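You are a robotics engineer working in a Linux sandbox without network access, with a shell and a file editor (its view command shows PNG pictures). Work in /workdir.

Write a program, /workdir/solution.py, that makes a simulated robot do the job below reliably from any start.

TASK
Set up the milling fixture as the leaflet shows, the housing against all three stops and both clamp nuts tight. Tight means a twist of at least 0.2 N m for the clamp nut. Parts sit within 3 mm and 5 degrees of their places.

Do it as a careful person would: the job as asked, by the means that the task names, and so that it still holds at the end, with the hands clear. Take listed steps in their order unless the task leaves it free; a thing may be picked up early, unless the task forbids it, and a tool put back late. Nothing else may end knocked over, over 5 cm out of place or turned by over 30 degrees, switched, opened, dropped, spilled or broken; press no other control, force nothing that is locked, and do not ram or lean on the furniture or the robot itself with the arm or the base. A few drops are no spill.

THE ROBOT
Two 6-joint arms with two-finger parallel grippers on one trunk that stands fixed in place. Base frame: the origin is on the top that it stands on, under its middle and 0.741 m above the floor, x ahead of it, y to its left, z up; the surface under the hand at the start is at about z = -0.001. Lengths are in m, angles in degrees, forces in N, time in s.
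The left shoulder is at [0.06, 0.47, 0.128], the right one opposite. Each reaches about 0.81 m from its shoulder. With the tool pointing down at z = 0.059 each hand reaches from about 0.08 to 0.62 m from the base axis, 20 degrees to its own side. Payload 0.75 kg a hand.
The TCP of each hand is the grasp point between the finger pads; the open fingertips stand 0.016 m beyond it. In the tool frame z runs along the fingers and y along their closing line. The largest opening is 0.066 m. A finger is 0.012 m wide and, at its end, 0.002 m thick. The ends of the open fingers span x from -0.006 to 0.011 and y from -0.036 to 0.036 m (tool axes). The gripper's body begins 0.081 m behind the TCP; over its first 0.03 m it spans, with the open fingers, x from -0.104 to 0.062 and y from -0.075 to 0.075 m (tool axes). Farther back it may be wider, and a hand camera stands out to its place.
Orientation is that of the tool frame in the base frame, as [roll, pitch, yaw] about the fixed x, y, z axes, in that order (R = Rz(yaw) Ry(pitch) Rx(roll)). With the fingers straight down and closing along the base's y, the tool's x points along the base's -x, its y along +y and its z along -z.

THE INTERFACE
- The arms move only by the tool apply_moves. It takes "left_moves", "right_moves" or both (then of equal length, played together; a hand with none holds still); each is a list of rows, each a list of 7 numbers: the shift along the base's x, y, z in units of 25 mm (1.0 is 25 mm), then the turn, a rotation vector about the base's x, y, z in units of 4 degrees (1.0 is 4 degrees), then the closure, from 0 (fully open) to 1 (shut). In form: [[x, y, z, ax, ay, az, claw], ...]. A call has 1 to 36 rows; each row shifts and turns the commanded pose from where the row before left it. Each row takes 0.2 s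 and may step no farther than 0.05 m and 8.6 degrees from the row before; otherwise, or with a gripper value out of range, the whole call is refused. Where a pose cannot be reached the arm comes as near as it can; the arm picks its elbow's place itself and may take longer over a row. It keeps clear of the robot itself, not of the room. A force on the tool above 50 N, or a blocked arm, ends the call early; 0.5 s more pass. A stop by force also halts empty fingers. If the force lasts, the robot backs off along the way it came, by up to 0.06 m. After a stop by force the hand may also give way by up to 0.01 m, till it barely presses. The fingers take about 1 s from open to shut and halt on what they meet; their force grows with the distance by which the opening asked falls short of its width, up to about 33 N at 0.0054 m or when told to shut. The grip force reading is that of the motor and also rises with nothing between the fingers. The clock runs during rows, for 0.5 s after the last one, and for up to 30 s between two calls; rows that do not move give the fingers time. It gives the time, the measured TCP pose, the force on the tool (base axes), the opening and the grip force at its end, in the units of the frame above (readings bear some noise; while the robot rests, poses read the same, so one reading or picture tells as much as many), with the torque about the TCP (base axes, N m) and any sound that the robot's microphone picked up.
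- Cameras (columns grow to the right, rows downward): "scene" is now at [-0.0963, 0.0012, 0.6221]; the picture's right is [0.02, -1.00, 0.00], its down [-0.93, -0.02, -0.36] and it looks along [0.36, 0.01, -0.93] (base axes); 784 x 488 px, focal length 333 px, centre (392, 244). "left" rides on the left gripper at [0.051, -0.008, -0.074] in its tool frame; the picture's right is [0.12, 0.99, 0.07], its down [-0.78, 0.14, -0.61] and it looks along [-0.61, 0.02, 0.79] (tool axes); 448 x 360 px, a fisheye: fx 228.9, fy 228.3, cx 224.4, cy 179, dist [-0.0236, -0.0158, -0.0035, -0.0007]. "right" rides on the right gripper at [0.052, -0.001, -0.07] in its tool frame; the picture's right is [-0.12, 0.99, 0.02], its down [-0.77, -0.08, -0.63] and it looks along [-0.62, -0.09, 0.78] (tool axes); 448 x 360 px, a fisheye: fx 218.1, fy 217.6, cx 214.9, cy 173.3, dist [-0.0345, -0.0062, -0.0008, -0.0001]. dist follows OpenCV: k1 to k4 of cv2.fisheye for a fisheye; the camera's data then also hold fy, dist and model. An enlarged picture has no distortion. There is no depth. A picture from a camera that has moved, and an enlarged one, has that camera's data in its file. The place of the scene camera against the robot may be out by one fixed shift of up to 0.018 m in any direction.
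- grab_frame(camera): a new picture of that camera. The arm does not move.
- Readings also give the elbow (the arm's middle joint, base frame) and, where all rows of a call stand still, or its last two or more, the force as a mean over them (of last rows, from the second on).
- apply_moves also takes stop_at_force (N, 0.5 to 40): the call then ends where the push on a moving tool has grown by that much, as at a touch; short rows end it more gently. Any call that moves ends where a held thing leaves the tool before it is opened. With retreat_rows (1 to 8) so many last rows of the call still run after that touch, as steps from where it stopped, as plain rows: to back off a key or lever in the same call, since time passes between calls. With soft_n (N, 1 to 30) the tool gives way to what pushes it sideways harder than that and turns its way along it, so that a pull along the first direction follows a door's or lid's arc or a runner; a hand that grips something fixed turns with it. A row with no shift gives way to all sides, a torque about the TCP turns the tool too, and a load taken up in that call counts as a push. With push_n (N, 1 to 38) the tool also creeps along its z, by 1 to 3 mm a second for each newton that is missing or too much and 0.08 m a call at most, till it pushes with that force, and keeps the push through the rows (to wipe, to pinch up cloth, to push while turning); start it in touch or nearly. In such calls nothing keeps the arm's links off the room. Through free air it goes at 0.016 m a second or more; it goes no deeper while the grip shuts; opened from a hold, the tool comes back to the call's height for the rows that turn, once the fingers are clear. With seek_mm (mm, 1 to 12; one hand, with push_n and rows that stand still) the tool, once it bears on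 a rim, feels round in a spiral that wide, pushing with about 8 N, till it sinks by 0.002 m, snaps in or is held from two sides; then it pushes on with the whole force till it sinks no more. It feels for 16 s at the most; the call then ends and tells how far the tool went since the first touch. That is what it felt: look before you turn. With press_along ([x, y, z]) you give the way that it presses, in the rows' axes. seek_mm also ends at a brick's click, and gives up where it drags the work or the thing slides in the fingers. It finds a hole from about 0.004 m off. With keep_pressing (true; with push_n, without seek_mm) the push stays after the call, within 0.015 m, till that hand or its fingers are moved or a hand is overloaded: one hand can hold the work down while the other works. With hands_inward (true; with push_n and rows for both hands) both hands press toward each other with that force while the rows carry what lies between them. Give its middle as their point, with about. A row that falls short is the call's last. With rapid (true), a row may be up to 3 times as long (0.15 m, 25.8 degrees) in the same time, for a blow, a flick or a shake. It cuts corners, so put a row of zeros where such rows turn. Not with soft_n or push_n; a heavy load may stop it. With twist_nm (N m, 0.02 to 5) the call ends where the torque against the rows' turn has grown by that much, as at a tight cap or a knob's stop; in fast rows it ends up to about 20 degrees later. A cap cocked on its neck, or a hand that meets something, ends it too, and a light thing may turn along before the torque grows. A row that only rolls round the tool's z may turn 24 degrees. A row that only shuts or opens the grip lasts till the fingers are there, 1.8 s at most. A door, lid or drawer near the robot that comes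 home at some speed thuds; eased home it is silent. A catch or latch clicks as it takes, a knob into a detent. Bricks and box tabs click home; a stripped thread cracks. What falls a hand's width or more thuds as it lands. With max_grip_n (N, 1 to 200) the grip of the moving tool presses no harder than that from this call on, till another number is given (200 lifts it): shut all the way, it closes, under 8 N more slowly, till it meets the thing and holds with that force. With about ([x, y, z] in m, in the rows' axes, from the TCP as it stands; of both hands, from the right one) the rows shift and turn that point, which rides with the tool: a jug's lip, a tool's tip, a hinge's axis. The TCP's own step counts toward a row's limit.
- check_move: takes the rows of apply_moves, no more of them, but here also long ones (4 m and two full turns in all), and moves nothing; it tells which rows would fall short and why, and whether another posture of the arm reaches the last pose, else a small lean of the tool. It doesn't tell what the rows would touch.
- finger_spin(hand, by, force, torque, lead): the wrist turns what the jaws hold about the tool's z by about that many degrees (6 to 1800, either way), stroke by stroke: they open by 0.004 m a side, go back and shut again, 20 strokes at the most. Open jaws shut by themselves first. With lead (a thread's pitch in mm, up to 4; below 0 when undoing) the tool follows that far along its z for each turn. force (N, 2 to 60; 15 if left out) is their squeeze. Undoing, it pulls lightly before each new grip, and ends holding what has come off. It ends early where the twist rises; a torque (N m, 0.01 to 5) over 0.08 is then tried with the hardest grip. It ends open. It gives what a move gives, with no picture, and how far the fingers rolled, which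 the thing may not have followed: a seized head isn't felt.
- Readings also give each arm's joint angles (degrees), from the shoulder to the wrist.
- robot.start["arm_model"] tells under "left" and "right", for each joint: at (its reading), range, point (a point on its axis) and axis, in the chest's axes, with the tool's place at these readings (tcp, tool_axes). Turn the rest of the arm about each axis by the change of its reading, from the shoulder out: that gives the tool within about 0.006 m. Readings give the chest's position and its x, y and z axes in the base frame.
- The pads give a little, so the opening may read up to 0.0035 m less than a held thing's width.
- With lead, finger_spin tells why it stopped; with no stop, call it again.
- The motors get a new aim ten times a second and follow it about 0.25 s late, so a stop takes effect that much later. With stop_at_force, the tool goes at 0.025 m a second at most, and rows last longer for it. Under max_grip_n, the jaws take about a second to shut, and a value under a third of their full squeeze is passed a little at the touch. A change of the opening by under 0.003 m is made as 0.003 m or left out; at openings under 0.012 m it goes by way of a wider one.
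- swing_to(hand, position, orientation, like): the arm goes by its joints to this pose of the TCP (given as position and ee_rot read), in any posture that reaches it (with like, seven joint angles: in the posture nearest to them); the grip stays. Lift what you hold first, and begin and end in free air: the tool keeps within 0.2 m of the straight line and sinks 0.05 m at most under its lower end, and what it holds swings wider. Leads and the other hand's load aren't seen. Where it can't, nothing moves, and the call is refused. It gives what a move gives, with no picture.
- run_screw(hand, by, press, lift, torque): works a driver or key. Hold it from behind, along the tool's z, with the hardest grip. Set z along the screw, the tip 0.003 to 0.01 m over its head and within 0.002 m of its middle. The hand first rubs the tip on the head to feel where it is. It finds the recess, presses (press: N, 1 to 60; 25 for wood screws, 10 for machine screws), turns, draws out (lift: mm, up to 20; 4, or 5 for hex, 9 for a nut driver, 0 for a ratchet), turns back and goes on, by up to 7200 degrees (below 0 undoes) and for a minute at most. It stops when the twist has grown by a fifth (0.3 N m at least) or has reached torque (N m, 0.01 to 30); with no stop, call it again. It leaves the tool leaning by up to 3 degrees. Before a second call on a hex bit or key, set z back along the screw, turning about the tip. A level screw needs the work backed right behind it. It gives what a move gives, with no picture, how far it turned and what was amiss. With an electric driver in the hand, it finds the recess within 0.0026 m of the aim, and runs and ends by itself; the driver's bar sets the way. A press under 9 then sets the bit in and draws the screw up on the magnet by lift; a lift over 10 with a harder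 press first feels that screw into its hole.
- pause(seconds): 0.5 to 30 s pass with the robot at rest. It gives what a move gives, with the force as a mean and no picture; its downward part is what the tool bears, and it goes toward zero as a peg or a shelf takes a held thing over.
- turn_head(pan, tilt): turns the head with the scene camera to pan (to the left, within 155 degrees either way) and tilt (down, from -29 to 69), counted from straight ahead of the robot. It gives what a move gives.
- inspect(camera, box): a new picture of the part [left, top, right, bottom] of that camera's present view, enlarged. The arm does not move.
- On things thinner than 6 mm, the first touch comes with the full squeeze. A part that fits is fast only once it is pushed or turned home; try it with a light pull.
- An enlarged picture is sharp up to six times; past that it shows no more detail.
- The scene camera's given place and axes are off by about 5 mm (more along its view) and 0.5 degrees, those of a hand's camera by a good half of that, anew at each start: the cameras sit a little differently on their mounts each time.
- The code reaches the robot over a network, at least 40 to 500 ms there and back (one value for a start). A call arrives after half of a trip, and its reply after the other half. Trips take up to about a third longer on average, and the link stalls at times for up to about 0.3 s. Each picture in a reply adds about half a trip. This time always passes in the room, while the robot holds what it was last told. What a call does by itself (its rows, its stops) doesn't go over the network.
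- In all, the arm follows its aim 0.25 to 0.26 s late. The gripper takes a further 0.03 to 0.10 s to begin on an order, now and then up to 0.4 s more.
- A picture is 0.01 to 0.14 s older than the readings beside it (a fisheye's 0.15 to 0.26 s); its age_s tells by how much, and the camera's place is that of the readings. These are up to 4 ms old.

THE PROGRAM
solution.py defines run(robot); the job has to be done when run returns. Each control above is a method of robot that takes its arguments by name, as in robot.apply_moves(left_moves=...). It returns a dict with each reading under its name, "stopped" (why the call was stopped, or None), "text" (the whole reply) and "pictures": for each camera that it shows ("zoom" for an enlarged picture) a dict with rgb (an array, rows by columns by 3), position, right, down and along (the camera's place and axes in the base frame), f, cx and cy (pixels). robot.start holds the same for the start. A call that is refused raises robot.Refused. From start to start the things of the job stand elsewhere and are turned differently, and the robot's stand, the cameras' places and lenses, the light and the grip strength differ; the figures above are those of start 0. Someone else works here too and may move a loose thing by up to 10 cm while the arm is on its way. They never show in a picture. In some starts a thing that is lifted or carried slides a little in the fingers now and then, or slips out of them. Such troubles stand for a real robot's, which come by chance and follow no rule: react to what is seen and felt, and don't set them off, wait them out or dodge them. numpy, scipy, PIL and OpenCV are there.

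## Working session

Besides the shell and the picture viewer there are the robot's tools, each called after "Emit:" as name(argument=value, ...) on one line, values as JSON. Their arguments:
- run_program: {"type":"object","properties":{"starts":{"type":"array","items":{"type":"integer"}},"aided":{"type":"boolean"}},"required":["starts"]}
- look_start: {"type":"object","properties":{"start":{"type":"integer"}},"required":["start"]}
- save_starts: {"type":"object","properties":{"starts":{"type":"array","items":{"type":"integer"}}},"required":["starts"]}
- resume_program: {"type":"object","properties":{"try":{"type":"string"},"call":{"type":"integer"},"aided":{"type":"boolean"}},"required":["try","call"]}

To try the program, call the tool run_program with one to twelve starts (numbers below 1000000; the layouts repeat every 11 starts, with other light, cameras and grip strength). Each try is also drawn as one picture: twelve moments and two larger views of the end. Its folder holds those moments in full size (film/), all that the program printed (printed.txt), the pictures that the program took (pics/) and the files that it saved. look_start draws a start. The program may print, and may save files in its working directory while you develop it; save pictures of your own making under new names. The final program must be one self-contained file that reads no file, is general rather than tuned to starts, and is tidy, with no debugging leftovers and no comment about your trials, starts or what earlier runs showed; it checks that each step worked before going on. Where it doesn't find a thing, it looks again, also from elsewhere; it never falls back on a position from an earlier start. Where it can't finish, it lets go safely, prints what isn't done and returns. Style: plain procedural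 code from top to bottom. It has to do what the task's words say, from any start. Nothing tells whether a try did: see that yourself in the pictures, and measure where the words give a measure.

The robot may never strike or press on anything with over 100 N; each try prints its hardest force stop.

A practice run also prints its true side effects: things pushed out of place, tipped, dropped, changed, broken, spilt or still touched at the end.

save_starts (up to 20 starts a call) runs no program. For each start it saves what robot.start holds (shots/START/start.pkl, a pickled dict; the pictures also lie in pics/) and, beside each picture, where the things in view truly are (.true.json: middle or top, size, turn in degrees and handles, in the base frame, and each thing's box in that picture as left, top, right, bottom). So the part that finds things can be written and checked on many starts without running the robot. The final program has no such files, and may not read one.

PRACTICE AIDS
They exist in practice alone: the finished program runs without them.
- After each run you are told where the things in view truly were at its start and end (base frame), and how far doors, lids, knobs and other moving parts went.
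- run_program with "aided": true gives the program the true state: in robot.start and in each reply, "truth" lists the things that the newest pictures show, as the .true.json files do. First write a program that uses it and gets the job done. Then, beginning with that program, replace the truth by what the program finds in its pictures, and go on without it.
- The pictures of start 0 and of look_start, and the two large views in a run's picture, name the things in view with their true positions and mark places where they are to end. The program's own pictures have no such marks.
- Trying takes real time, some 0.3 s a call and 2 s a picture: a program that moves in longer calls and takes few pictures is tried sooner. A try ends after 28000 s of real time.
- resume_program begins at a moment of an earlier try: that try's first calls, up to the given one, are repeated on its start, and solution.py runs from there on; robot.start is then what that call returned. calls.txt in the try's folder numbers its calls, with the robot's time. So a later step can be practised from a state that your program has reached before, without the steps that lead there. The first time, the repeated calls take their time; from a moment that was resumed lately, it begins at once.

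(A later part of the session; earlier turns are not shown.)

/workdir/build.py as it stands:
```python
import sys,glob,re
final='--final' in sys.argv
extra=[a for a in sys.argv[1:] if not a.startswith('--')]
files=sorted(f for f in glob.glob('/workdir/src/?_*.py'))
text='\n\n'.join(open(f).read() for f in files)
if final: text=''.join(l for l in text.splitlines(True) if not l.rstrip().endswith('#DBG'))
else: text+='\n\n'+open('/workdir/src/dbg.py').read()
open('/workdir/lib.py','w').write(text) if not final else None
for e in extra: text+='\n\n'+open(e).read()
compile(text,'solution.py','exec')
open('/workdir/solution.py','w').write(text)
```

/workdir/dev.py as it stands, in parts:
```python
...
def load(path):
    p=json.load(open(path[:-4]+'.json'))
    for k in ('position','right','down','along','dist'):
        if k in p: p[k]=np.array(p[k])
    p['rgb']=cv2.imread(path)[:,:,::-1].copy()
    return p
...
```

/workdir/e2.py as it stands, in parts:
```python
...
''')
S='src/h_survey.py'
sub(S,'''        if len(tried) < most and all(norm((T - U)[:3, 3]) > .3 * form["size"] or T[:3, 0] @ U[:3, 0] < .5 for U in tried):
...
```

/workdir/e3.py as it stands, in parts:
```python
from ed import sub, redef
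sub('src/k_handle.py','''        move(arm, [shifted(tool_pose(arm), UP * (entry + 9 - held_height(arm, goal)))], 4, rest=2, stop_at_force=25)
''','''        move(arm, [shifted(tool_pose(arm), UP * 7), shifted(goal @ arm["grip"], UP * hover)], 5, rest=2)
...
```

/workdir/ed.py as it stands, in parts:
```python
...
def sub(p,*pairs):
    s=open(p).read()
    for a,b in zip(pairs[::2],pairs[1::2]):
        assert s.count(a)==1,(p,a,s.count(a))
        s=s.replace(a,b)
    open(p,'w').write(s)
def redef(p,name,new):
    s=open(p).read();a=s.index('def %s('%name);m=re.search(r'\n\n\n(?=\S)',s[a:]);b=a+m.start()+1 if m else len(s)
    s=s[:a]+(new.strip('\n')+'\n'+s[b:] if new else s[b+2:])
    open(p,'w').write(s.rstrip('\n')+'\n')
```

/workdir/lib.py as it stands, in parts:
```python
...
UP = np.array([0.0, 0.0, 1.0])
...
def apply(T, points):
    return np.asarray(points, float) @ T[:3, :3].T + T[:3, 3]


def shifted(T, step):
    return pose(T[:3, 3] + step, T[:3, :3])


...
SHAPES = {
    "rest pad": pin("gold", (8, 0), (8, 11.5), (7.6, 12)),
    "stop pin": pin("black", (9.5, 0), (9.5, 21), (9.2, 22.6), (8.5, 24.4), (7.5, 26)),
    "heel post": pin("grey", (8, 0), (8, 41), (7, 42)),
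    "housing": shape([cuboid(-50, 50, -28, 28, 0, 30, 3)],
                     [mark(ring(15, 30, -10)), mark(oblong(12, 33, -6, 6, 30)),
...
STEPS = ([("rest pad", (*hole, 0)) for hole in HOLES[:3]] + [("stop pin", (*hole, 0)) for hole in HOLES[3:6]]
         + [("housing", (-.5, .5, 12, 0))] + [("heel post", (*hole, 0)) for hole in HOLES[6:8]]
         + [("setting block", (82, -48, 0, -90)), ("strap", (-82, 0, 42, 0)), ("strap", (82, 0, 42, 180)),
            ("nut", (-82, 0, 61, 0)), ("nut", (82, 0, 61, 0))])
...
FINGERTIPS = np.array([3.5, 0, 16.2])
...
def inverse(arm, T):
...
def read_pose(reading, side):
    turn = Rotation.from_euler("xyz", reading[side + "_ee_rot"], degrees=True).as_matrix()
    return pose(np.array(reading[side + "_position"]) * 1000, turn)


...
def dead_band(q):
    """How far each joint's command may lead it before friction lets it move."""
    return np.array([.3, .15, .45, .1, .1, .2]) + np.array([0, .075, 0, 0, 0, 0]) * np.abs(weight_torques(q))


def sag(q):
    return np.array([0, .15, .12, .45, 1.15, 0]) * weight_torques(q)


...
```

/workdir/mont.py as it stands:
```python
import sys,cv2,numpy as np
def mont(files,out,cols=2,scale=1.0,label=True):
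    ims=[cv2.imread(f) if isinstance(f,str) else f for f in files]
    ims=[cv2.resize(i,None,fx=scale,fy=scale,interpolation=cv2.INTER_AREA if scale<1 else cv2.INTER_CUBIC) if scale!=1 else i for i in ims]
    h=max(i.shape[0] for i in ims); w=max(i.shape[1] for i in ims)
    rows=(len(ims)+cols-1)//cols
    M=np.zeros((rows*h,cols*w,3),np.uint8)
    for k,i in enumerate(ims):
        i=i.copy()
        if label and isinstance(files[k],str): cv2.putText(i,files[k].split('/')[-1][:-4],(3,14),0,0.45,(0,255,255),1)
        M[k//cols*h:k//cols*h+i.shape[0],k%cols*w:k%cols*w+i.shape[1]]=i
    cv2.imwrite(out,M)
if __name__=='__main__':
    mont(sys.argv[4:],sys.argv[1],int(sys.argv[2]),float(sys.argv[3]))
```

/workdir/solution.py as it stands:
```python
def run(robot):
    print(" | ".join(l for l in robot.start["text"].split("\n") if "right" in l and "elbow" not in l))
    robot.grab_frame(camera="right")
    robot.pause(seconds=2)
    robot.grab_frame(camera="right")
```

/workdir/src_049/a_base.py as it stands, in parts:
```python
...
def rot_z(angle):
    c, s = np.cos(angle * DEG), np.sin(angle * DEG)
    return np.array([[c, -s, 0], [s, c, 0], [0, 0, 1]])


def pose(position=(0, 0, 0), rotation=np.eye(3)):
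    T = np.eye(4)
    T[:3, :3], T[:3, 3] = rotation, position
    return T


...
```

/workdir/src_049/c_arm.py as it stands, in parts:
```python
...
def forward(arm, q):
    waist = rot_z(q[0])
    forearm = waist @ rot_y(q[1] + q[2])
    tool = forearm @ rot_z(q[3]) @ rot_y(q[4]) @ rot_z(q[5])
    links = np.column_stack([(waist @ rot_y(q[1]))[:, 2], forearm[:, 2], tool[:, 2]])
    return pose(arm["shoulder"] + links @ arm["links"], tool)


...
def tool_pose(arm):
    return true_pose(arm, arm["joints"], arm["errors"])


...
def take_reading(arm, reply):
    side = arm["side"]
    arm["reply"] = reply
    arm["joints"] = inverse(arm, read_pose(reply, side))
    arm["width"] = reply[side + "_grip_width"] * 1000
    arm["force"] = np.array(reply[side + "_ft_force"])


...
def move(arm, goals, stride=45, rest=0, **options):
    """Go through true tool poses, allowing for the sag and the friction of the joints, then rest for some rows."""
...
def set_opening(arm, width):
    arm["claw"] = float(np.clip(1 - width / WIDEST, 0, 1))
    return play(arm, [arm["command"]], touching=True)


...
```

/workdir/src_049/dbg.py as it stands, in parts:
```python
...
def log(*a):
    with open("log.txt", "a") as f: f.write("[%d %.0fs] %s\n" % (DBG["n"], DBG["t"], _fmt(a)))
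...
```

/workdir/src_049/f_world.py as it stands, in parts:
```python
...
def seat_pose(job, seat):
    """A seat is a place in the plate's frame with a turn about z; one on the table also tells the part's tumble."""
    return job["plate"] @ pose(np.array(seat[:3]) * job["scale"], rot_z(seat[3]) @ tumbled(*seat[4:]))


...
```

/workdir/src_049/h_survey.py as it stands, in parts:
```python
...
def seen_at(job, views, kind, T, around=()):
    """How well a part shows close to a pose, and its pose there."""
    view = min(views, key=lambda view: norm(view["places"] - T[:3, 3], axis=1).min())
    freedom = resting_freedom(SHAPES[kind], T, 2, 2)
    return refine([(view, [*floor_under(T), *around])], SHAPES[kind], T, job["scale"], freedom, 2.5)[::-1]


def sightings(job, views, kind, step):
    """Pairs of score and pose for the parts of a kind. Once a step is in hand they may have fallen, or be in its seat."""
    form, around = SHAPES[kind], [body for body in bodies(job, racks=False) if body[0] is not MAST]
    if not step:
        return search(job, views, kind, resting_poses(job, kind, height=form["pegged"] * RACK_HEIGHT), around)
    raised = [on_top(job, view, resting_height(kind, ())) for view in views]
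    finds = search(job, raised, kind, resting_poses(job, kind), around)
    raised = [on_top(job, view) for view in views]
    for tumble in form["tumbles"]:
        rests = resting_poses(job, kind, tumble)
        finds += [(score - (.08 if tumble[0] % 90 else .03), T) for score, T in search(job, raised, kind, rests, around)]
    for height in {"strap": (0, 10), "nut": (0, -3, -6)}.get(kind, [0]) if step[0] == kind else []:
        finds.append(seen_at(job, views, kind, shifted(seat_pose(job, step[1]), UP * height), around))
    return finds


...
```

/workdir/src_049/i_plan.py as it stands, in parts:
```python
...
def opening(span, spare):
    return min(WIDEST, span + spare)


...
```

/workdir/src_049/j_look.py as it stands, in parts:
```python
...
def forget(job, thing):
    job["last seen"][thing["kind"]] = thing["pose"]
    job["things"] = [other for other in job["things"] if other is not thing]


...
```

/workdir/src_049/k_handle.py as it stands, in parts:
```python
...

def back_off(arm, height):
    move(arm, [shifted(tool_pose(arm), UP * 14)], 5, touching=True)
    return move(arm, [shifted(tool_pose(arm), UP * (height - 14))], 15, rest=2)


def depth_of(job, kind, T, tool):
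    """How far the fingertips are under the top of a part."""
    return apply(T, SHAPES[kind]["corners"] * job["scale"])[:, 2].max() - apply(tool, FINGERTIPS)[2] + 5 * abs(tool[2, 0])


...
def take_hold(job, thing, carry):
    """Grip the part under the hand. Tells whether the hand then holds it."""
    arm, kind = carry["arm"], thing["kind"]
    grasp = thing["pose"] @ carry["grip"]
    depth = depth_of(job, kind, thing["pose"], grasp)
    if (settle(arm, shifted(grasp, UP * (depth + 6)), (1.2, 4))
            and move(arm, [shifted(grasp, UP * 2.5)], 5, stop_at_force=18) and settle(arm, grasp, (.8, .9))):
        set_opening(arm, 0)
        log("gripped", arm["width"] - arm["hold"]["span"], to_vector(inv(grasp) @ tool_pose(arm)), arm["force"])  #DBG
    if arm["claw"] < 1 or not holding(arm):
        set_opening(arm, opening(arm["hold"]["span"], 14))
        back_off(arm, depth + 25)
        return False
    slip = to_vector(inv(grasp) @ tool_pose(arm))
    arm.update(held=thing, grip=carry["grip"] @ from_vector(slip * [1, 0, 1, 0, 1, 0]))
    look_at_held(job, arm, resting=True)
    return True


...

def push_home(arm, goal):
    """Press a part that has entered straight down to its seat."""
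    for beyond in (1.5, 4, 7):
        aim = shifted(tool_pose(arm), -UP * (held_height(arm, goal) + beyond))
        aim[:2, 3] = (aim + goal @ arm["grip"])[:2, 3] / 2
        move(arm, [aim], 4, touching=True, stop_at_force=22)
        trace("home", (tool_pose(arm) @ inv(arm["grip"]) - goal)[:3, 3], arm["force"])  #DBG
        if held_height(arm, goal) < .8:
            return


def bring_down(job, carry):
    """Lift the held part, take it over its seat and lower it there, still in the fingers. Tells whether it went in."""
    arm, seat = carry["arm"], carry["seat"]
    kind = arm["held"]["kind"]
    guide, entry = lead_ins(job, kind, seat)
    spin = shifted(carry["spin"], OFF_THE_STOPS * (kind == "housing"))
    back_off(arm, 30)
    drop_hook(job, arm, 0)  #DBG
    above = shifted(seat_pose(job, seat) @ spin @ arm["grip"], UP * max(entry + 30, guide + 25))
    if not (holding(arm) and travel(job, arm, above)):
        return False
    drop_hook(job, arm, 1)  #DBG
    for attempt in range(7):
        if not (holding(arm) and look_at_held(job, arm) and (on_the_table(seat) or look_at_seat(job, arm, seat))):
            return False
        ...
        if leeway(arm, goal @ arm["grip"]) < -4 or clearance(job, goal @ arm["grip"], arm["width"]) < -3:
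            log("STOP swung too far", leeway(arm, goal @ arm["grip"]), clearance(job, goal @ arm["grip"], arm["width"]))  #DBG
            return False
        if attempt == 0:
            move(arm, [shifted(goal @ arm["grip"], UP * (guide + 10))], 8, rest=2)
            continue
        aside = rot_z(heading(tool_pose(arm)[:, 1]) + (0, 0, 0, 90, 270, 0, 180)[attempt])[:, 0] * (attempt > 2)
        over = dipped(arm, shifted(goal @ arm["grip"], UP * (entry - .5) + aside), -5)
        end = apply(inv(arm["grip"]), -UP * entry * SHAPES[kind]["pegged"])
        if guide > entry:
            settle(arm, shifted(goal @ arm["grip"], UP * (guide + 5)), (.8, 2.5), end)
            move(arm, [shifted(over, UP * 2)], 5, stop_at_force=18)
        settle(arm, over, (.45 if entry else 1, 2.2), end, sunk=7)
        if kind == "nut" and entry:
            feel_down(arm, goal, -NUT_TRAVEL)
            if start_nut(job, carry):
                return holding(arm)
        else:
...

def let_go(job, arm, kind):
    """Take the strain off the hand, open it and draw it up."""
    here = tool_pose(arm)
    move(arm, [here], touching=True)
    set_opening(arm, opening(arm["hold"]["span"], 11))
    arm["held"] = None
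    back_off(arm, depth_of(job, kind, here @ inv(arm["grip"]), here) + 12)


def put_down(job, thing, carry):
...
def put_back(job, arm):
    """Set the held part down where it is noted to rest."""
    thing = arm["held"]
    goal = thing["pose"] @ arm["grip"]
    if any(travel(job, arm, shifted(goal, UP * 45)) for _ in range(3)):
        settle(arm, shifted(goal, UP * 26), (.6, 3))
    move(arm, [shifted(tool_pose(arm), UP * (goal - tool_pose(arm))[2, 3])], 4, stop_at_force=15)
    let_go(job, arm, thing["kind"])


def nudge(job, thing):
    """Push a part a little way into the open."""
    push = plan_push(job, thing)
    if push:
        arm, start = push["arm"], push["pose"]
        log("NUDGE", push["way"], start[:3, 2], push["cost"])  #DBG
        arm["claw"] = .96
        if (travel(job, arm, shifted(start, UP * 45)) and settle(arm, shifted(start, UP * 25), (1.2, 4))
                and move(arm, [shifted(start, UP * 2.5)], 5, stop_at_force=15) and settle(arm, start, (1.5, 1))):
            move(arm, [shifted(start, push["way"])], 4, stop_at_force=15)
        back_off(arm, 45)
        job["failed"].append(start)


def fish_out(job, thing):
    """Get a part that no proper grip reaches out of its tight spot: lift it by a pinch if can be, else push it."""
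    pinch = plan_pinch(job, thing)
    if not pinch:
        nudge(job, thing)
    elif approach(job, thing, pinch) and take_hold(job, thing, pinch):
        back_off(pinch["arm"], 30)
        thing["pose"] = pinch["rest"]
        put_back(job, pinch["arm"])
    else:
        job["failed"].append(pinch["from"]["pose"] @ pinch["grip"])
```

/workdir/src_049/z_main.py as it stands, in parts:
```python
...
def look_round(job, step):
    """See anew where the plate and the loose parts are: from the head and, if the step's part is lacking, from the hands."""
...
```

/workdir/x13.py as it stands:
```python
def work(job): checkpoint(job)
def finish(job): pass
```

Emit:
resume_program(try="049_start58", call=564)

```text
start 58: the program ran to its end; ended at 592 s after 3 calls; force stops 0; side effects: fixture heel is still touched; fixture strap is still touched; picture: runs/052_start58/film.png
truly, at the start (base frame, m): fixture plate middle [0.171, -0.028, 0.037], turned -76.0 degrees; rest pad middle [0.182, 0.291, 0.015], turned -152.0 degrees; rest pad middle [0.062, 0.252, 0.015], turned -169.0 degrees; rest pad middle [0.182, 0.242, 0.015], turned -164.0 degrees; stop pin middle [0.072, 0.3, 0.022], turned -143.0 degrees; stop pin middle [0.053, 0.205, 0.022], turned 31.0 degrees; stop pin middle [0.182, 0.194, 0.022], turned 113.0 degrees; heel post middle [0.339, -0.187, 0.029], turned 170.0 degrees; heel post middle [0.348, -0.235, 0.029], turned -97.0 degrees; setting block middle [0.361, -0.302, 0.023], turned 101.0 degrees; bearing housing middle [0.218, -0.258, 0.01], turned -84.0 degrees; strap clamp middle [0.016, -0.238, 0.002], turned -87.0 degrees; strap clamp middle [0.214, -0.432, 0.002], turned -87.0 degrees; clamp nut middle [0.081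, 0.139, 0.003], turned -111.0 degrees; clamp nut middle [-0.045, 0.083, 0.003], turned -42.0 degrees; leaflet middle [0.394, 0.109, 0.124], turned -77.0 degrees
truly, at the end (base frame, m): fixture plate middle [0.171, -0.028, 0.037], turned -76.0 degrees; rest pad middle [0.179, 0.012, 0.017], turned -154.0 degrees; stop pin middle [0.137, 0.024, 0.024], turned -130.0 degrees; stop pin middle [0.199, 0.013, 0.024], turned 137.0 degrees; stop pin middle [0.215, -0.052, 0.024], turned 69.0 degrees; heel post middle [0.143, 0.084, 0.031], turned -130.0 degrees; heel post middle [0.198, -0.14, 0.031], turned -22.0 degrees; setting block middle [0.145, -0.117, 0.024], turned -76.0 degrees; bearing housing middle [0.171, -0.027, 0.043], turned -76.0 degrees; strap clamp middle [0.151, 0.05, 0.064], turned -76.0 degrees; strap clamp middle [0.19, -0.106, 0.064], turned 87.0 degrees; clamp nut middle [0.081, 0.139, 0.003], turned -111.0 degrees; clamp nut middle [-0.045, 0.083, 0.003], turned -42.0 degrees; heel block middle [0.351, -0.255, 0.005], turned -80.0 degrees; leaflet middle [0.394, 0.109, 0.124], turned -77.0 degrees; stop block middle [0.181, 0.246, 0.005], turned -90.0 degrees
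right_position: [0.1897, -0.1454, 0.0717] | right_ee_rot: [-177.3, -37.3, 106.9] | right_ft_force: [0.2, -0.4, -3.0] | right_torque: [0.0, -0.01, -0.02] | right_grip_width: 0.0339 | right_finger_force: 0.5 | right_joint angles: [50.6, -1.9, 0.0, 133.5, 53.2, 41.4, 83.6] | right joints allow a turn about the tool's z of: [90.0, -260.0]
```

```bash
cd /workdir && ls runs/05[012]_start58/pics/*.png | tail -20; python3 mont.py v/a.png 3 1.0 $(for r in 050 051 052; do ls runs/${r}_start58/pics/*right.png | tail -1; done)
```

```text
runs/050_start58/pics/609_right.png
runs/050_start58/pics/611_right.png
runs/051_start58/pics/612_right.png
runs/051_start58/pics/614_right.png
runs/052_start58/pics/613_right.png
runs/052_start58/pics/615_right.png
```

View /workdir/v/a.png

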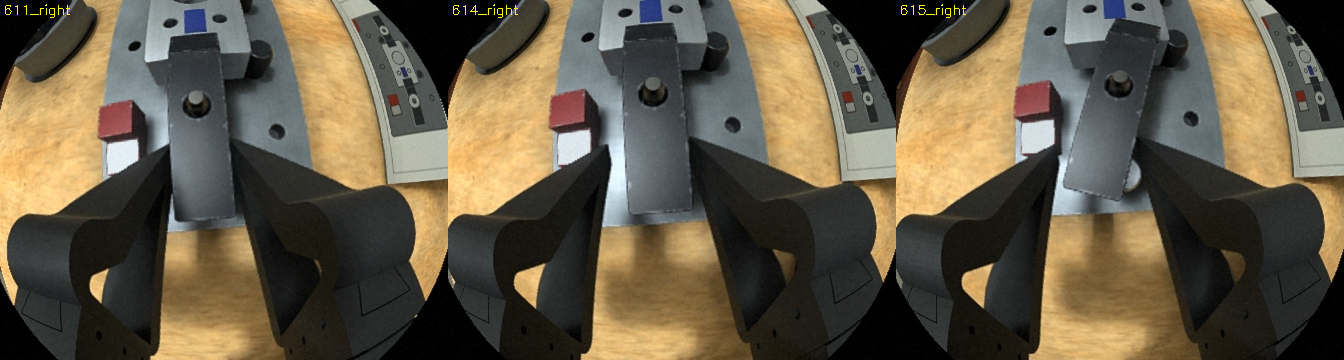

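```bash
cd /workdir && cat t14.py; cat dev.py | head -40; cat > t72.py <<'E'
import sys,glob,pickle,numpy as np
from lib import *
from scipy.spatial.transform import Rotation as R
def calls(d):
    f=open(d+'/calls.pkl','rb'); C=[]
    while True:
        try: C.append(pickle.load(f))
        except EOFError: return C
rows=[]
for d in sorted(sum([glob.glob('runs/%s_start*'%r) for r in sys.argv[1:]],[])):
    ck=pickle.load(open(sorted(glob.glob(d+'/ck*.pkl'))[0],'rb')); C=calls(d)
    for arm in ck['arms']:
        s=arm['side']; M=[c for c in C if c[1]=='apply_moves' and s+'_moves' in c[2]]
        for i in range(2,len(M)-2):
            cl=lambda k:M[k][2][s+'_moves'][-1][6]
            r1=np.array(M[i+1][2][s+'_moves'])
            if cl(i)<1 and cl(i-1)>cl(i) and len(M[i][2][s+'_moves'])==1 and not np.any(M[i][2][s+'_moves'][0][:3]) and r1[:,2].sum()*25>5 and cl(i+2)==cl(i) and len(r1)<9:
                P=[read_pose(M[k][3],s) for k in range(i-2,i+3)]
                tip=[apply(p,FINGERTIPS) for p in P]; y=P[0][:3,1]
                rows.append((d[5:],M[i][0],round(M[i-1][3][s+'_grip_width']*1000),[(t-tip[0])@y for t in tip[1:4]],[(t-tip[0])[2] for t in tip[1:4]],M[i-1][3][s+'_ft_force'],inverse(arm,P[0])[3:5]))
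A=np.array([np.abs(r[3]) for r in rows]); print(len(A)); print(np.percentile(A,[50,90,97,100],axis=0).round(1))
for r in sorted(rows,key=lambda r:-np.abs(r[3]).max())[:16]: print(r[0],r[1],r[2],np.round(r[3],1),np.round(r[4],1),r[5],r[6].round())
E
python3 build.py >/dev/null; python3 t72.py 033 034 036
```

```text
from dev import *
from lib import *
import sys
def replay(run):
    st=int(run.split('start')[1])
    class R: start=pickle.load(open('shots/%s/start.pkl'%st,'rb'))
    A={h:make_arm(R,h) for h in('left','right')}
    for n,k,kw,r in calls(run):
        if k!='apply_moves': continue
        h='left' if 'left_moves' in kw else 'right';a=A[h];C=a['command'];c0=inverse(a,C);q0=a['joints'];cs=[]
        for row in kw[h+'_moves']:
            C=pose(C[:3,3]+np.array(row[:3])*25,from_vector([0,0,0,*(np.array(row[3:6])*4)])[:3,:3]@C[:3,:3]);cs.append(inverse(a,C))
        a['command']=C;take_reading(a,r)
        yield n,h,a,c0,np.array(cs),q0,a['joints'],r
        if r['stopped'] or 'out of reach' in r['text']: a['command']=read_pose(r,h)
if __name__=='__main__':
    run=sys.argv[1];R=[tuple(map(int,a.split('-'))) for a in sys.argv[2:]]
    for n,h,a,c0,cs,q0,q,r in replay(run):
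        if any(lo<=n<=hi for lo,hi in R): print(n,len(cs),'dc',cs[-1]-c0,'dq',q-q0,'lead',cs[-1]-q+sag(q),a['force'])
import json,cv2,numpy as np,pickle,glob,os
from scipy.spatial.transform import Rotation as Ro
from mont import mont
np.set_printoptions(precision=2,suppress=True,linewidth=200)
def load(path):
    p=json.load(open(path[:-4]+'.json'))
    for k in ('position','right','down','along','dist'):
        if k in p: p[k]=np.array(p[k])
    p['rgb']=cv2.imread(path)[:,:,::-1].copy()
    return p
def lastrun(start=None):
    r=sorted(glob.glob('/workdir/runs/*_start%s'%('*' if start is None else start)),key=lambda s:int(os.path.basename(s).split('_')[0]))
    return r[-1]
def lv(run,n=None):
    d=pickle.load(open(run if n is None else '%s/views/%03d.pkl'%(run,n),'rb'))
    d['rgb']=cv2.imdecode(d.pop('png'),1); d['tone']=np.log(d['rgb'].astype('f4')+20)
    return d
def views(run): return [lv(f) for f in sorted(glob.glob(run+'/views/*.pkl'),key=lambda f:int(os.path.basename(f)[:-4]))]
def calls(run):
    out=[]
    with open(run+'/calls.pkl','rb') as f:
        while True:
            try: out.append(pickle.load(f))
            except EOFError: return out
def bgr(v,k=1):
    im=cv2.resize(v['rgb'][:,:,::-1],None,fx=k,fy=k,interpolation=cv2.INTER_CUBIC if k>=1 else cv2.INTER_AREA).copy()
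    cv2.putText(im,str(v.get('id','')),(3,14),0,0.5,(0,255,255),1); return im
def dots(im,uv,k=1,c=(0,255,0),r=1):
    for u,v in np.reshape(uv,(-1,2)):
        if abs(u)<5000 and abs(v)<5000: cv2.circle(im,(int(round(((u+.5)*k-.5)*16)),int(round(((v+.5)*k-.5)*16))),int(r*12),c,-1,cv2.LINE_AA,4)
    return im
def grid(v,o,eu,ev,ur,vr,size=500,step=5):
    import lib
    k=size/max(ur[1]-ur[0],vr[1]-vr[0])
    u,w=np.meshgrid(ur[0]+np.arange(int((ur[1]-ur[0])*k))/k,vr[1]-np.arange(int((vr[1]-vr[0])*k))/k)
    P=np.array(o)+u[...,None]*np.array(eu)+w[...,None]*np.array(ev)
    im=lib.sample(v['rgb'],lib.project(v,P))[:,:,::-1]; im=(255*(im/255.)**.7).astype('u1');g=im.copy()
    for a in range(int(np.ceil(ur[0]/step))*step,int(ur[1]),step):
        x=int(round((a-ur[0])*k));cv2.line(g,(x,0),(x,9999),(0,255,0),1)
        if a%(2*step)==0: cv2.putText(im,str(a),(x+1,12),0,.38,(0,0,255),1)
407
[[0.1 0.3 0.7]
 [0.3 1.  2.1]
 [0.5 1.7 3. ]
 [1.5 2.6 4.7]]
033_start25 1054 26 [-0.3 -2.  -4.7] [-0.2 -0.1 12.8] [-1.2, -0.3, 4.6] [-1. 67.]
034_start42 722 25 [0.1 2.6 4.5] [-0.1  0.1 13.3] [0.4, -1.4, -3.9] [-1. 67.]
033_start26 865 25 [-0.  -1.3 -4.4] [ 0.1  0.2 14.9] [0.5, 0.5, 3.7] [ 5. 69.]
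034_start37 651 24 [0.  1.9 4.3] [-0.1 -0.5 11.6] [-0.8, 0.5, 7.5] [-6. 69.]
034_start36 914 26 [-0.  -2.2 -4. ] [ 0.   0.2 15.4] [-0.2, 0.4, -9.7] [ 1. 69.]
033_start31 631 24 [0.2 1.5 3.5] [ 0.   0.1 14.7] [-1.2, 0.0, -1.1] [-1. 67.]
034_start45 951 27 [-0.1 -2.5 -3.3] [-0.   0.5 15.6] [-0.4, -1.7, 1.1] [ 5. 76.]
034_start40 688 25 [-0.8 -2.3 -3.2] [ 1.4  1.6 15.3] [-0.9, 3.2, -0.7] [-1. 75.]
033_start29 836 25 [0.  1.9 3.2] [ 0.   0.3 15.9] [0.2, -0.5, 0.5] [ 1. 74.]
034_start41 941 28 [ 0.  -2.4 -3.1] [ 0.  -0.2 13. ] [-0.4, 1.3, -0.9] [-1. 67.]
034_start36 1006 26 [-0.1 -1.2 -3.1] [-0.1 -0.3 13.5] [0.0, 0.9, 2.3] [-0. 68.]
034_start38 837 27 [ 0.  -1.6 -3.1] [ 0.   0.1 13.3] [1.2, 1.0, -5.6] [ 4. 65.]
036_start44 944 25 [-0.1 -1.1 -3. ] [ 0.  -0.2 13.6] [-1.1, -0.2, -0.2] [ 0. 68.]
033_start33 373 14 [ 0.1 -0.2 -3. ] [-0.1  0.6 15.1] [-0.3, -1.2, -1.2] [ 8. 51.]
033_start25 415 60 [0.1 1.2 3. ] [ 0.  -0.  15.6] [0.3, 0.8, -0.3] [ 1. 70.]
033_start34 777 27 [-0.1  1.3  2.8] [-0.  -0.1 14.1] [-0.5, 1.6, -0.4] [ 2. 64.]
```

```bash
cd /workdir && cat > t73.py <<'E'
from dev import *
from lib import *
arm=pickle.load(open('runs/046_start51/ck77.pkl','rb'))['arms'][1]
P=[read_pose({'right_position':p,'right_ee_rot':r},'right') for p,r in (([0.1973,-0.1351,0.0715],[-179.7,-38.8,106.7]),([0.1948,-0.1389,0.0675],[-179.0,-38.3,106.9]),([0.1897,-0.1454,0.0717],[-177.3,-37.3,106.9]))]
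Q=[inverse(arm,T) for T in P]
for q in Q: print(q)
t=inverse(arm,shifted(P[1],UP*14)); print('open drift',Q[1]-Q[0]); print('target',t-Q[1],'got',Q[2]-Q[1],'err',Q[2]-t,'sag',sag(t),dead_band(t))
E
python3 t73.py; sed -n 553,566p runs/049_start58/calls.txt
```

```text
[ 51.03  10.36 121.89  56.67  38.52  81.14]
[ 50.84  10.58 122.38  56.38  38.98  80.7 ]
[ 50.61   9.37 122.28  53.18  41.42  83.68]
open drift [-0.19  0.22  0.49 -0.3   0.46 -0.44]
target [ 0.   -2.04 -1.06 -3.04  1.79  3.96] got [-0.23 -1.21 -0.1  -3.19  2.44  2.98] err [-0.23  0.83  0.96 -0.16  0.65 -0.97] sag [ 0.    0.65  0.4  -0.14 -0.07  0.  ] [0.3  0.47 0.45 0.1  0.1  0.2 ]
553 578.9 s apply_moves
554 579.7 s apply_moves
555 580.5 s apply_moves
556 581.3 s apply_moves
557 582.1 s apply_moves
558 583.4 s apply_moves
559 584.4 s apply_moves
560 585.2 s apply_moves
561 586.0 s apply_moves
562 586.9 s apply_moves
563 587.9 s apply_moves
564 589.1 s apply_moves
565 590.3 s apply_moves
566 590.5 s inspect
```

```bash
cd /workdir && python3 - <<'E'
from ed import sub, redef
p='src/k_handle.py'
redef(p,'back_off','''
def back_off(arm, start, height):
    move(arm, [shifted(start, UP * 14)], 5, touching=True)
    return move(arm, [shifted(tool_pose(arm), UP * (height - 14))], 15, rest=2)
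''')
redef(p,'let_go','''
def let_go(job, arm, kind):
    """Take the strain off the hand, open it and draw it up, allowing for how far it drifted as it came free."""
    here, joints = tool_pose(arm), arm["joints"]
    move(arm, [here], touching=True)
    set_opening(arm, opening(arm["hold"]["span"], 11))
    arm.update(held=None, offset=arm["offset"] + joints - arm["joints"])
    back_off(arm, here, depth_of(job, kind, here @ inv(arm["grip"]), here) + 12)
''')
sub(p,'back_off(arm, depth + 25)','back_off(arm, tool_pose(arm), depth + 25)',
 '    back_off(arm, 30)','    back_off(arm, tool_pose(arm), 30)',
 'back_off(arm, 45)','back_off(arm, tool_pose(arm), 45)',
 'back_off(pinch["arm"], 30)','back_off(pinch["arm"], tool_pose(pinch["arm"]), 30)',
 '''        end = apply(inv(arm["grip"]), -UP * entry * SHAPES[kind]["pegged"])
''','''        end, free_offset = apply(inv(arm["grip"]), -UP * entry * SHAPES[kind]["pegged"]), arm["offset"].copy()
''',
 '''                push_home(arm, goal)
''','''                push_home(arm, goal)
            arm["offset"] = free_offset
''',
 '(goal - tool_pose(arm))[2, 3])], 4, stop_at_force=15)','(goal - tool_pose(arm))[2, 3])], 4, touching=True, stop_at_force=15)')
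sub('src/h_survey.py','''    for height in {"strap": (0, 10), "nut": (0, -3, -6)}.get(kind, [0]) if step[0] == kind else []:
        finds.append(seen_at(job, views, kind, shifted(seat_pose(job, step[1]), UP * height), around))
''','''    for height in {"strap": (10, 0, -15, -42), "nut": (0, -3, -6)}.get(kind, [0]) if step[0] == kind else []:
        for swing in range(0, 360, 6 if kind == "strap" else 360):
            T = seat_pose(job, step[1]) @ pose(UP * height * job["scale"], rot_z(swing))
            finds.append(seen_at(job, views, kind, T, around))
''')
E
grep -n "back_off" src/*.py; python3 build.py x13.py
```

```text
src/k_handle.py:10:def back_off(arm, start, height):
src/k_handle.py:46:        back_off(arm, tool_pose(arm), depth + 25)
src/k_handle.py:92:    back_off(arm, tool_pose(arm), 30)
src/k_handle.py:154:    back_off(arm, here, depth_of(job, kind, here @ inv(arm["grip"]), here) + 12)
src/k_handle.py:190:        back_off(arm, tool_pose(arm), 45)
src/k_handle.py:200:        back_off(pinch["arm"], tool_pose(pinch["arm"]), 30)
```

Emit:
run_program(starts=[58], aided=true)

```text
start 58: the program ran to its end; ended at 88 s after 77 calls; force stops 0; side effects: none; picture: runs/053_start58/film.png
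truly, at the start (base frame, m): fixture plate middle [0.171, -0.028, 0.037], turned -76.0 degrees; rest pad middle [0.182, 0.291, 0.015], turned -152.0 degrees; rest pad middle [0.062, 0.252, 0.015], turned -169.0 degrees; rest pad middle [0.182, 0.242, 0.015], turned -164.0 degrees; stop pin middle [0.072, 0.3, 0.022], turned -143.0 degrees; stop pin middle [0.053, 0.205, 0.022], turned 31.0 degrees; stop pin middle [0.182, 0.194, 0.022], turned 113.0 degrees; heel post middle [0.339, -0.187, 0.029], turned 170.0 degrees; heel post middle [0.348, -0.235, 0.029], turned -97.0 degrees; setting block middle [0.361, -0.302, 0.023], turned 101.0 degrees; bearing housing middle [0.218, -0.258, 0.01], turned -84.0 degrees; strap clamp middle [0.016, -0.238, 0.002], turned -87.0 degrees; strap clamp middle [0.214, -0.432, 0.002], turned -87.0 degrees; clamp nut middle [0.081, 0.139, 0.003], turned -111.0 degrees; clamp nut middle [-0.045, 0.083, 0.003], turned -42.0 degrees; leaflet middle [0.394, 0.109, 0.124], turned -77.0 degrees
truly, at the end (base frame, m): fixture plate middle [0.171, -0.028, 0.037], turned -76.0 degrees; rest pad middle [0.182, 0.291, 0.015], turned -152.0 degrees; rest pad middle [0.062, 0.252, 0.015], turned -169.0 degrees; rest pad middle [0.182, 0.242, 0.015], turned -164.0 degrees; stop pin middle [0.072, 0.3, 0.022], turned -143.0 degrees; stop pin middle [0.053, 0.205, 0.022], turned 31.0 degrees; stop pin middle [0.182, 0.194, 0.022], turned 113.0 degrees; heel post middle [0.339, -0.187, 0.029], turned 170.0 degrees; heel post middle [0.348, -0.235, 0.029], turned -97.0 degrees; setting block middle [0.361, -0.302, 0.023], turned 101.0 degrees; bearing housing middle [0.218, -0.258, 0.01], turned -84.0 degrees; strap clamp middle [0.016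, -0.238, 0.002], turned -87.0 degrees; strap clamp middle [0.214, -0.432, 0.002], turned -87.0 degrees; clamp nut middle [0.081, 0.139, 0.003], turned -111.0 degrees; clamp nut middle [-0.045, 0.083, 0.003], turned -42.0 degrees; heel block middle [0.352, -0.254, 0.005], turned -79.0 degrees
```

```bash
cd /workdir && python3 - <<'E'
from ed import sub
sub('src/k_handle.py','offset=arm["offset"] + joints - arm["joints"])','offset=arm["offset"] + np.clip(joints - arm["joints"], -.6, .6))')
E
cat > x15.py <<'E'
_open = open_steps
def work(job, _work=work):
    global open_steps
    for a in job["arms"]:
        take_reading(a, job["robot"].start)
        a["command"] = forward(a, a["joints"] - sag(a["joints"])); a["offset"] = np.zeros(6); a["claw"] = 0.0
    for kind, seat in STEPS[:12]:
        t = [t for t in job["things"] if t["kind"] == kind and not t["done"]][0]
        t.update(pose=seat_pose(job, seat), seat=seat, done=True)
    forget(job, t); job["presses"] = 1
    first = _open(job)[0]
    open_steps = lambda job: [s for s in _open(job) if s == first]
    look_round(job, first)
    _work(job)
def final_report(job): log("END", len(open_steps(job)))
def gap_report(job): pass
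E
echo "053_start58 77" >> resume.txt; ls runs/053_start58/ck*; python3 build.py x15.py
```

```text
runs/053_start58/ck77.pkl
```

Emit:
resume_program(try="049_start58", call=569, aided=true)

```text
start 58: the program ran to its end; ended at 696 s after 64 calls; force stops 0; side effects: none; picture: runs/054_start58/film.png
truly, at the start (base frame, m): fixture plate middle [0.171, -0.028, 0.037], turned -76.0 degrees; rest pad middle [0.182, 0.291, 0.015], turned -152.0 degrees; rest pad middle [0.062, 0.252, 0.015], turned -169.0 degrees; rest pad middle [0.182, 0.242, 0.015], turned -164.0 degrees; stop pin middle [0.072, 0.3, 0.022], turned -143.0 degrees; stop pin middle [0.053, 0.205, 0.022], turned 31.0 degrees; stop pin middle [0.182, 0.194, 0.022], turned 113.0 degrees; heel post middle [0.339, -0.187, 0.029], turned 170.0 degrees; heel post middle [0.348, -0.235, 0.029], turned -97.0 degrees; setting block middle [0.361, -0.302, 0.023], turned 101.0 degrees; bearing housing middle [0.218, -0.258, 0.01], turned -84.0 degrees; strap clamp middle [0.016, -0.238, 0.002], turned -87.0 degrees; strap clamp middle [0.214, -0.432, 0.002], turned -87.0 degrees; clamp nut middle [0.081, 0.139, 0.003], turned -111.0 degrees; clamp nut middle [-0.045, 0.083, 0.003], turned -42.0 degrees; leaflet middle [0.394, 0.109, 0.124], turned -77.0 degrees
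truly, at the end (base frame, m): fixture plate middle [0.171, -0.028, 0.037], turned -76.0 degrees; rest pad middle [0.179, 0.012, 0.017], turned -154.0 degrees; stop pin middle [0.137, 0.024, 0.024], turned -130.0 degrees; stop pin middle [0.199, 0.013, 0.024], turned 137.0 degrees; stop pin middle [0.215, -0.052, 0.024], turned 69.0 degrees; heel post middle [0.143, 0.084, 0.031], turned -130.0 degrees; heel post middle [0.198, -0.14, 0.031], turned -23.0 degrees; setting block middle [0.145, -0.117, 0.024], turned -76.0 degrees; bearing housing middle [0.171, -0.027, 0.043], turned -76.0 degrees; strap clamp middle [0.151, 0.05, 0.064], turned -76.0 degrees; strap clamp middle [0.19, -0.107, 0.064], turned 103.0 degrees; clamp nut middle [0.081, 0.139, 0.003], turned -111.0 degrees; clamp nut middle [-0.045, 0.083, 0.003], turned -42.0 degrees; heel block middle [0.351, -0.255, 0.005], turned -80.0 degrees; stop block middle [0.181, 0.246, 0.005], turned -90.0 degrees; test indicator case middle [0.463, 0.452, 0.01], turned -85.0 degrees
```

```bash
cd /workdir && grep -v "settled\|feel\|refused" runs/054_start58/log.txt | tr -s ' ' | cut -c1-190 | head -50
```

```text
[78 0s] plate from the head 0.58 [-0.86 -0.21 0. ]
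[87 0s] . survey strap 0.63 [ 192.17 -104.59 59.19] 0.63 up [0. 0. 1.] True TRUE[-2.1 -1.9 -1. ] tilt 0/0.0
[91 632s] EXAMINE strap [ 192.07 -105.07 65.04] [89, 91] TRUE[-2.1 -1.9 -1. ] tilt 0/0.0
[91 632s] . fit 103.08 0.68 [ 192.66 -105.23 65.46] up [0. 0. 1.] TRUE[-2.7 -1.8 -1.5] tilt 0/0.0
[91 632s] . fit 92.39 0.69 [ 192.64 -105.23 65.48] up [ 0. -0.02 1. ] TRUE[-2.6 -1.8 -1.5] tilt 0/0.9
[91 632s] . fit 60.28 0.56 [ 192.62 -105.27 66. ] up [-0. 0. -1.] TRUE[-2.6 -1.7 -2. ] tilt 0/180.0
[91 632s] . survey strap 0.52 [229.41 -21.37 29.71] 0.46 up [ 0. -1. 0.] False TRUE[-33.8 -83.7 34.3] tilt 0/90.0
[91 632s] . survey strap 0.50 [145.13 -27.01 70.7 ] 0.44 up [-0. 1. 0.] False TRUE[ 0.1 76. -6.7] tilt 0/90.0
[91 632s] . survey strap 0.49 [187.95 -15.92 70.7 ] 0.43 up [ 0. -1. 0.] False TRUE[-31.4 67.8 -6.7] tilt 0/90.0
[91 632s] . survey strap 0.44 [ 220.13 -111.49 29.71] 0.42 up [-0. 1. 0.] False TRUE[-24.5 2.7 34.3] tilt 0/90.0
[91 632s] . survey strap 0.47 [ 349.18 -201.55 27.95] 0.35 up [-0. 0. -1.] False TRUE[-159.3 95. 41.9] tilt 0/180.0
[91 632s] . survey strap 0.47 [ 349.33 -203.9 16.24] 0.35 up [0. 0. 1.] False TRUE[-159.4 97.4 41.9] tilt 0/0.0
[91 632s] . survey strap 0.45 [ 339.47 -194.87 27.76] 0.34 up [-0. 1. 0.] False TRUE[-155.3 87.3 36.2] tilt 0/90.0
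[91 632s] . survey strap 0.48 [ 366.28 -291.97 27.95] 0.31 up [-0. 0. -1.] False TRUE[-176.4 185.5 41.9] tilt 0/180.0
[91 632s] . survey strap 0.50 [ 64.95 218.19 16.24] 0.30 up [0. 0. 1.] False TRUE[ 86. -168.7 41.9] tilt 0/0.0
[91 632s] . survey strap 0.35 [146.68 18.45 103.84] 0.26 up [1. 0. 0.] False TRUE[ 4. 37.4 -39.4] tilt 0/90.0
[91 632s] . survey strap 0.42 [ 346.54 -295.62 16.24] 0.26 up [0. 0. 1.] False TRUE[-156.6 189.1 41.9] tilt 0/0.0
[91 632s] . survey strap 0.33 [137.6 7.75 103.84] 0.25 up [1. 0. 0.] False TRUE[ 14.9 36.6 -39.4] tilt 0/90.0
[91 632s] . survey strap 0.33 [135.79 9.39 103.84] 0.24 up [1. 0. 0.] False TRUE[ 9.5 39.1 -39.4] tilt 0/90.0
[91 632s] . survey strap 0.33 [159.38 206.37 27.95] 0.13 up [-0. 0. -1.] False TRUE[ -8.4 -156.9 41.9] tilt 0/180.0
[91 632s] checkpoint 91
[93 632s] plan strap [ 193. -105. 60.] up [0. 0. 1.] -> [ 82 0 42 180] ('right', 0) lean 0 span 23 cost 0.01 [ 69. 23. 92. 0. 66. -11.] [ 70. 23. 93. 0. 66. -37.]
[96 650s] look strap 0.55 [ 0.05 -0. 0.01] -0.20 TRUE[-2.7 -1.8 -1.5] tilt 0/0.0
[98 652s] plate 0.73 [0.93 0.31 0.1 ] 0.09 z 0.10
[99 652s] look strap 0.56 [-0.02 0.18 0.03] 0.07 TRUE[-2.7 -2. -1.5] tilt 0/0.0
[99 652s] placed strap [-0.39 0.35 0.36] -26.82
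[105 658s] gripped 0.06 [-0.67 0.1 0.19 0.03 -0.34 -0.04] [0.4 0.3 1.7]
[106 658s] held 0.60 [-0.07 -0.13 -0.02 0.01 -0.05 -0.03] TRUE[-2.8 -2.1 -1.3] tilt 0/0.1
[111 665s] . held 0.69 0.69 [ 0.01 -0.02 -0.06 0. -0.05 0.03] swung 0.68 [ 0.06 -0.02 -0.02 0. -0.19 0.03] 
[111 665s] held 0.69 [ 0.01 -0.02 -0.06 0. -0.05 0.03] TRUE[-3. -1.6 -1.2] tilt 0/0.3
[112 665s] plate 0.84 [-0.32 0.02 -0.11] -0.05 z -0.01
[114 667s] . held 0.68 0.68 [ 0.01 0.02 0.02 0.01 -0.01 -0.02] swung 0.67 [ 0.05 0.03 0.04 0.01 -0.09 -0.02] 
[114 667s] held 0.68 [ 0.01 0.02 0.02 0.01 -0.01 -0.02] TRUE[-2.9 -1.5 -2. ] tilt 0/0.2
[115 667s] plate 0.84 [ 0.23 0.16 -0.02] 0.02 z -0.03
[133 684s] . home [-0.11 -0.69 0.55] [3. 2.6 7.9]
[138 689s] plate 0.70 [0.48 0.05 0.05] -0.15 z 0.02
[139 689s] look strap 0.62 [-0.33 -0.23 -0.06] -0.67 TRUE[-3. -2.3 -1. ] tilt 0/0.0
[139 689s] placed strap [-0.15 0.37 -0.06] -0.67
[141 696s] END 0
```

```bash
cd /workdir && python3 build.py; df -h /workdir | tail -1
```

```text
/dev/vda        252G   24G   58G  29% /
```

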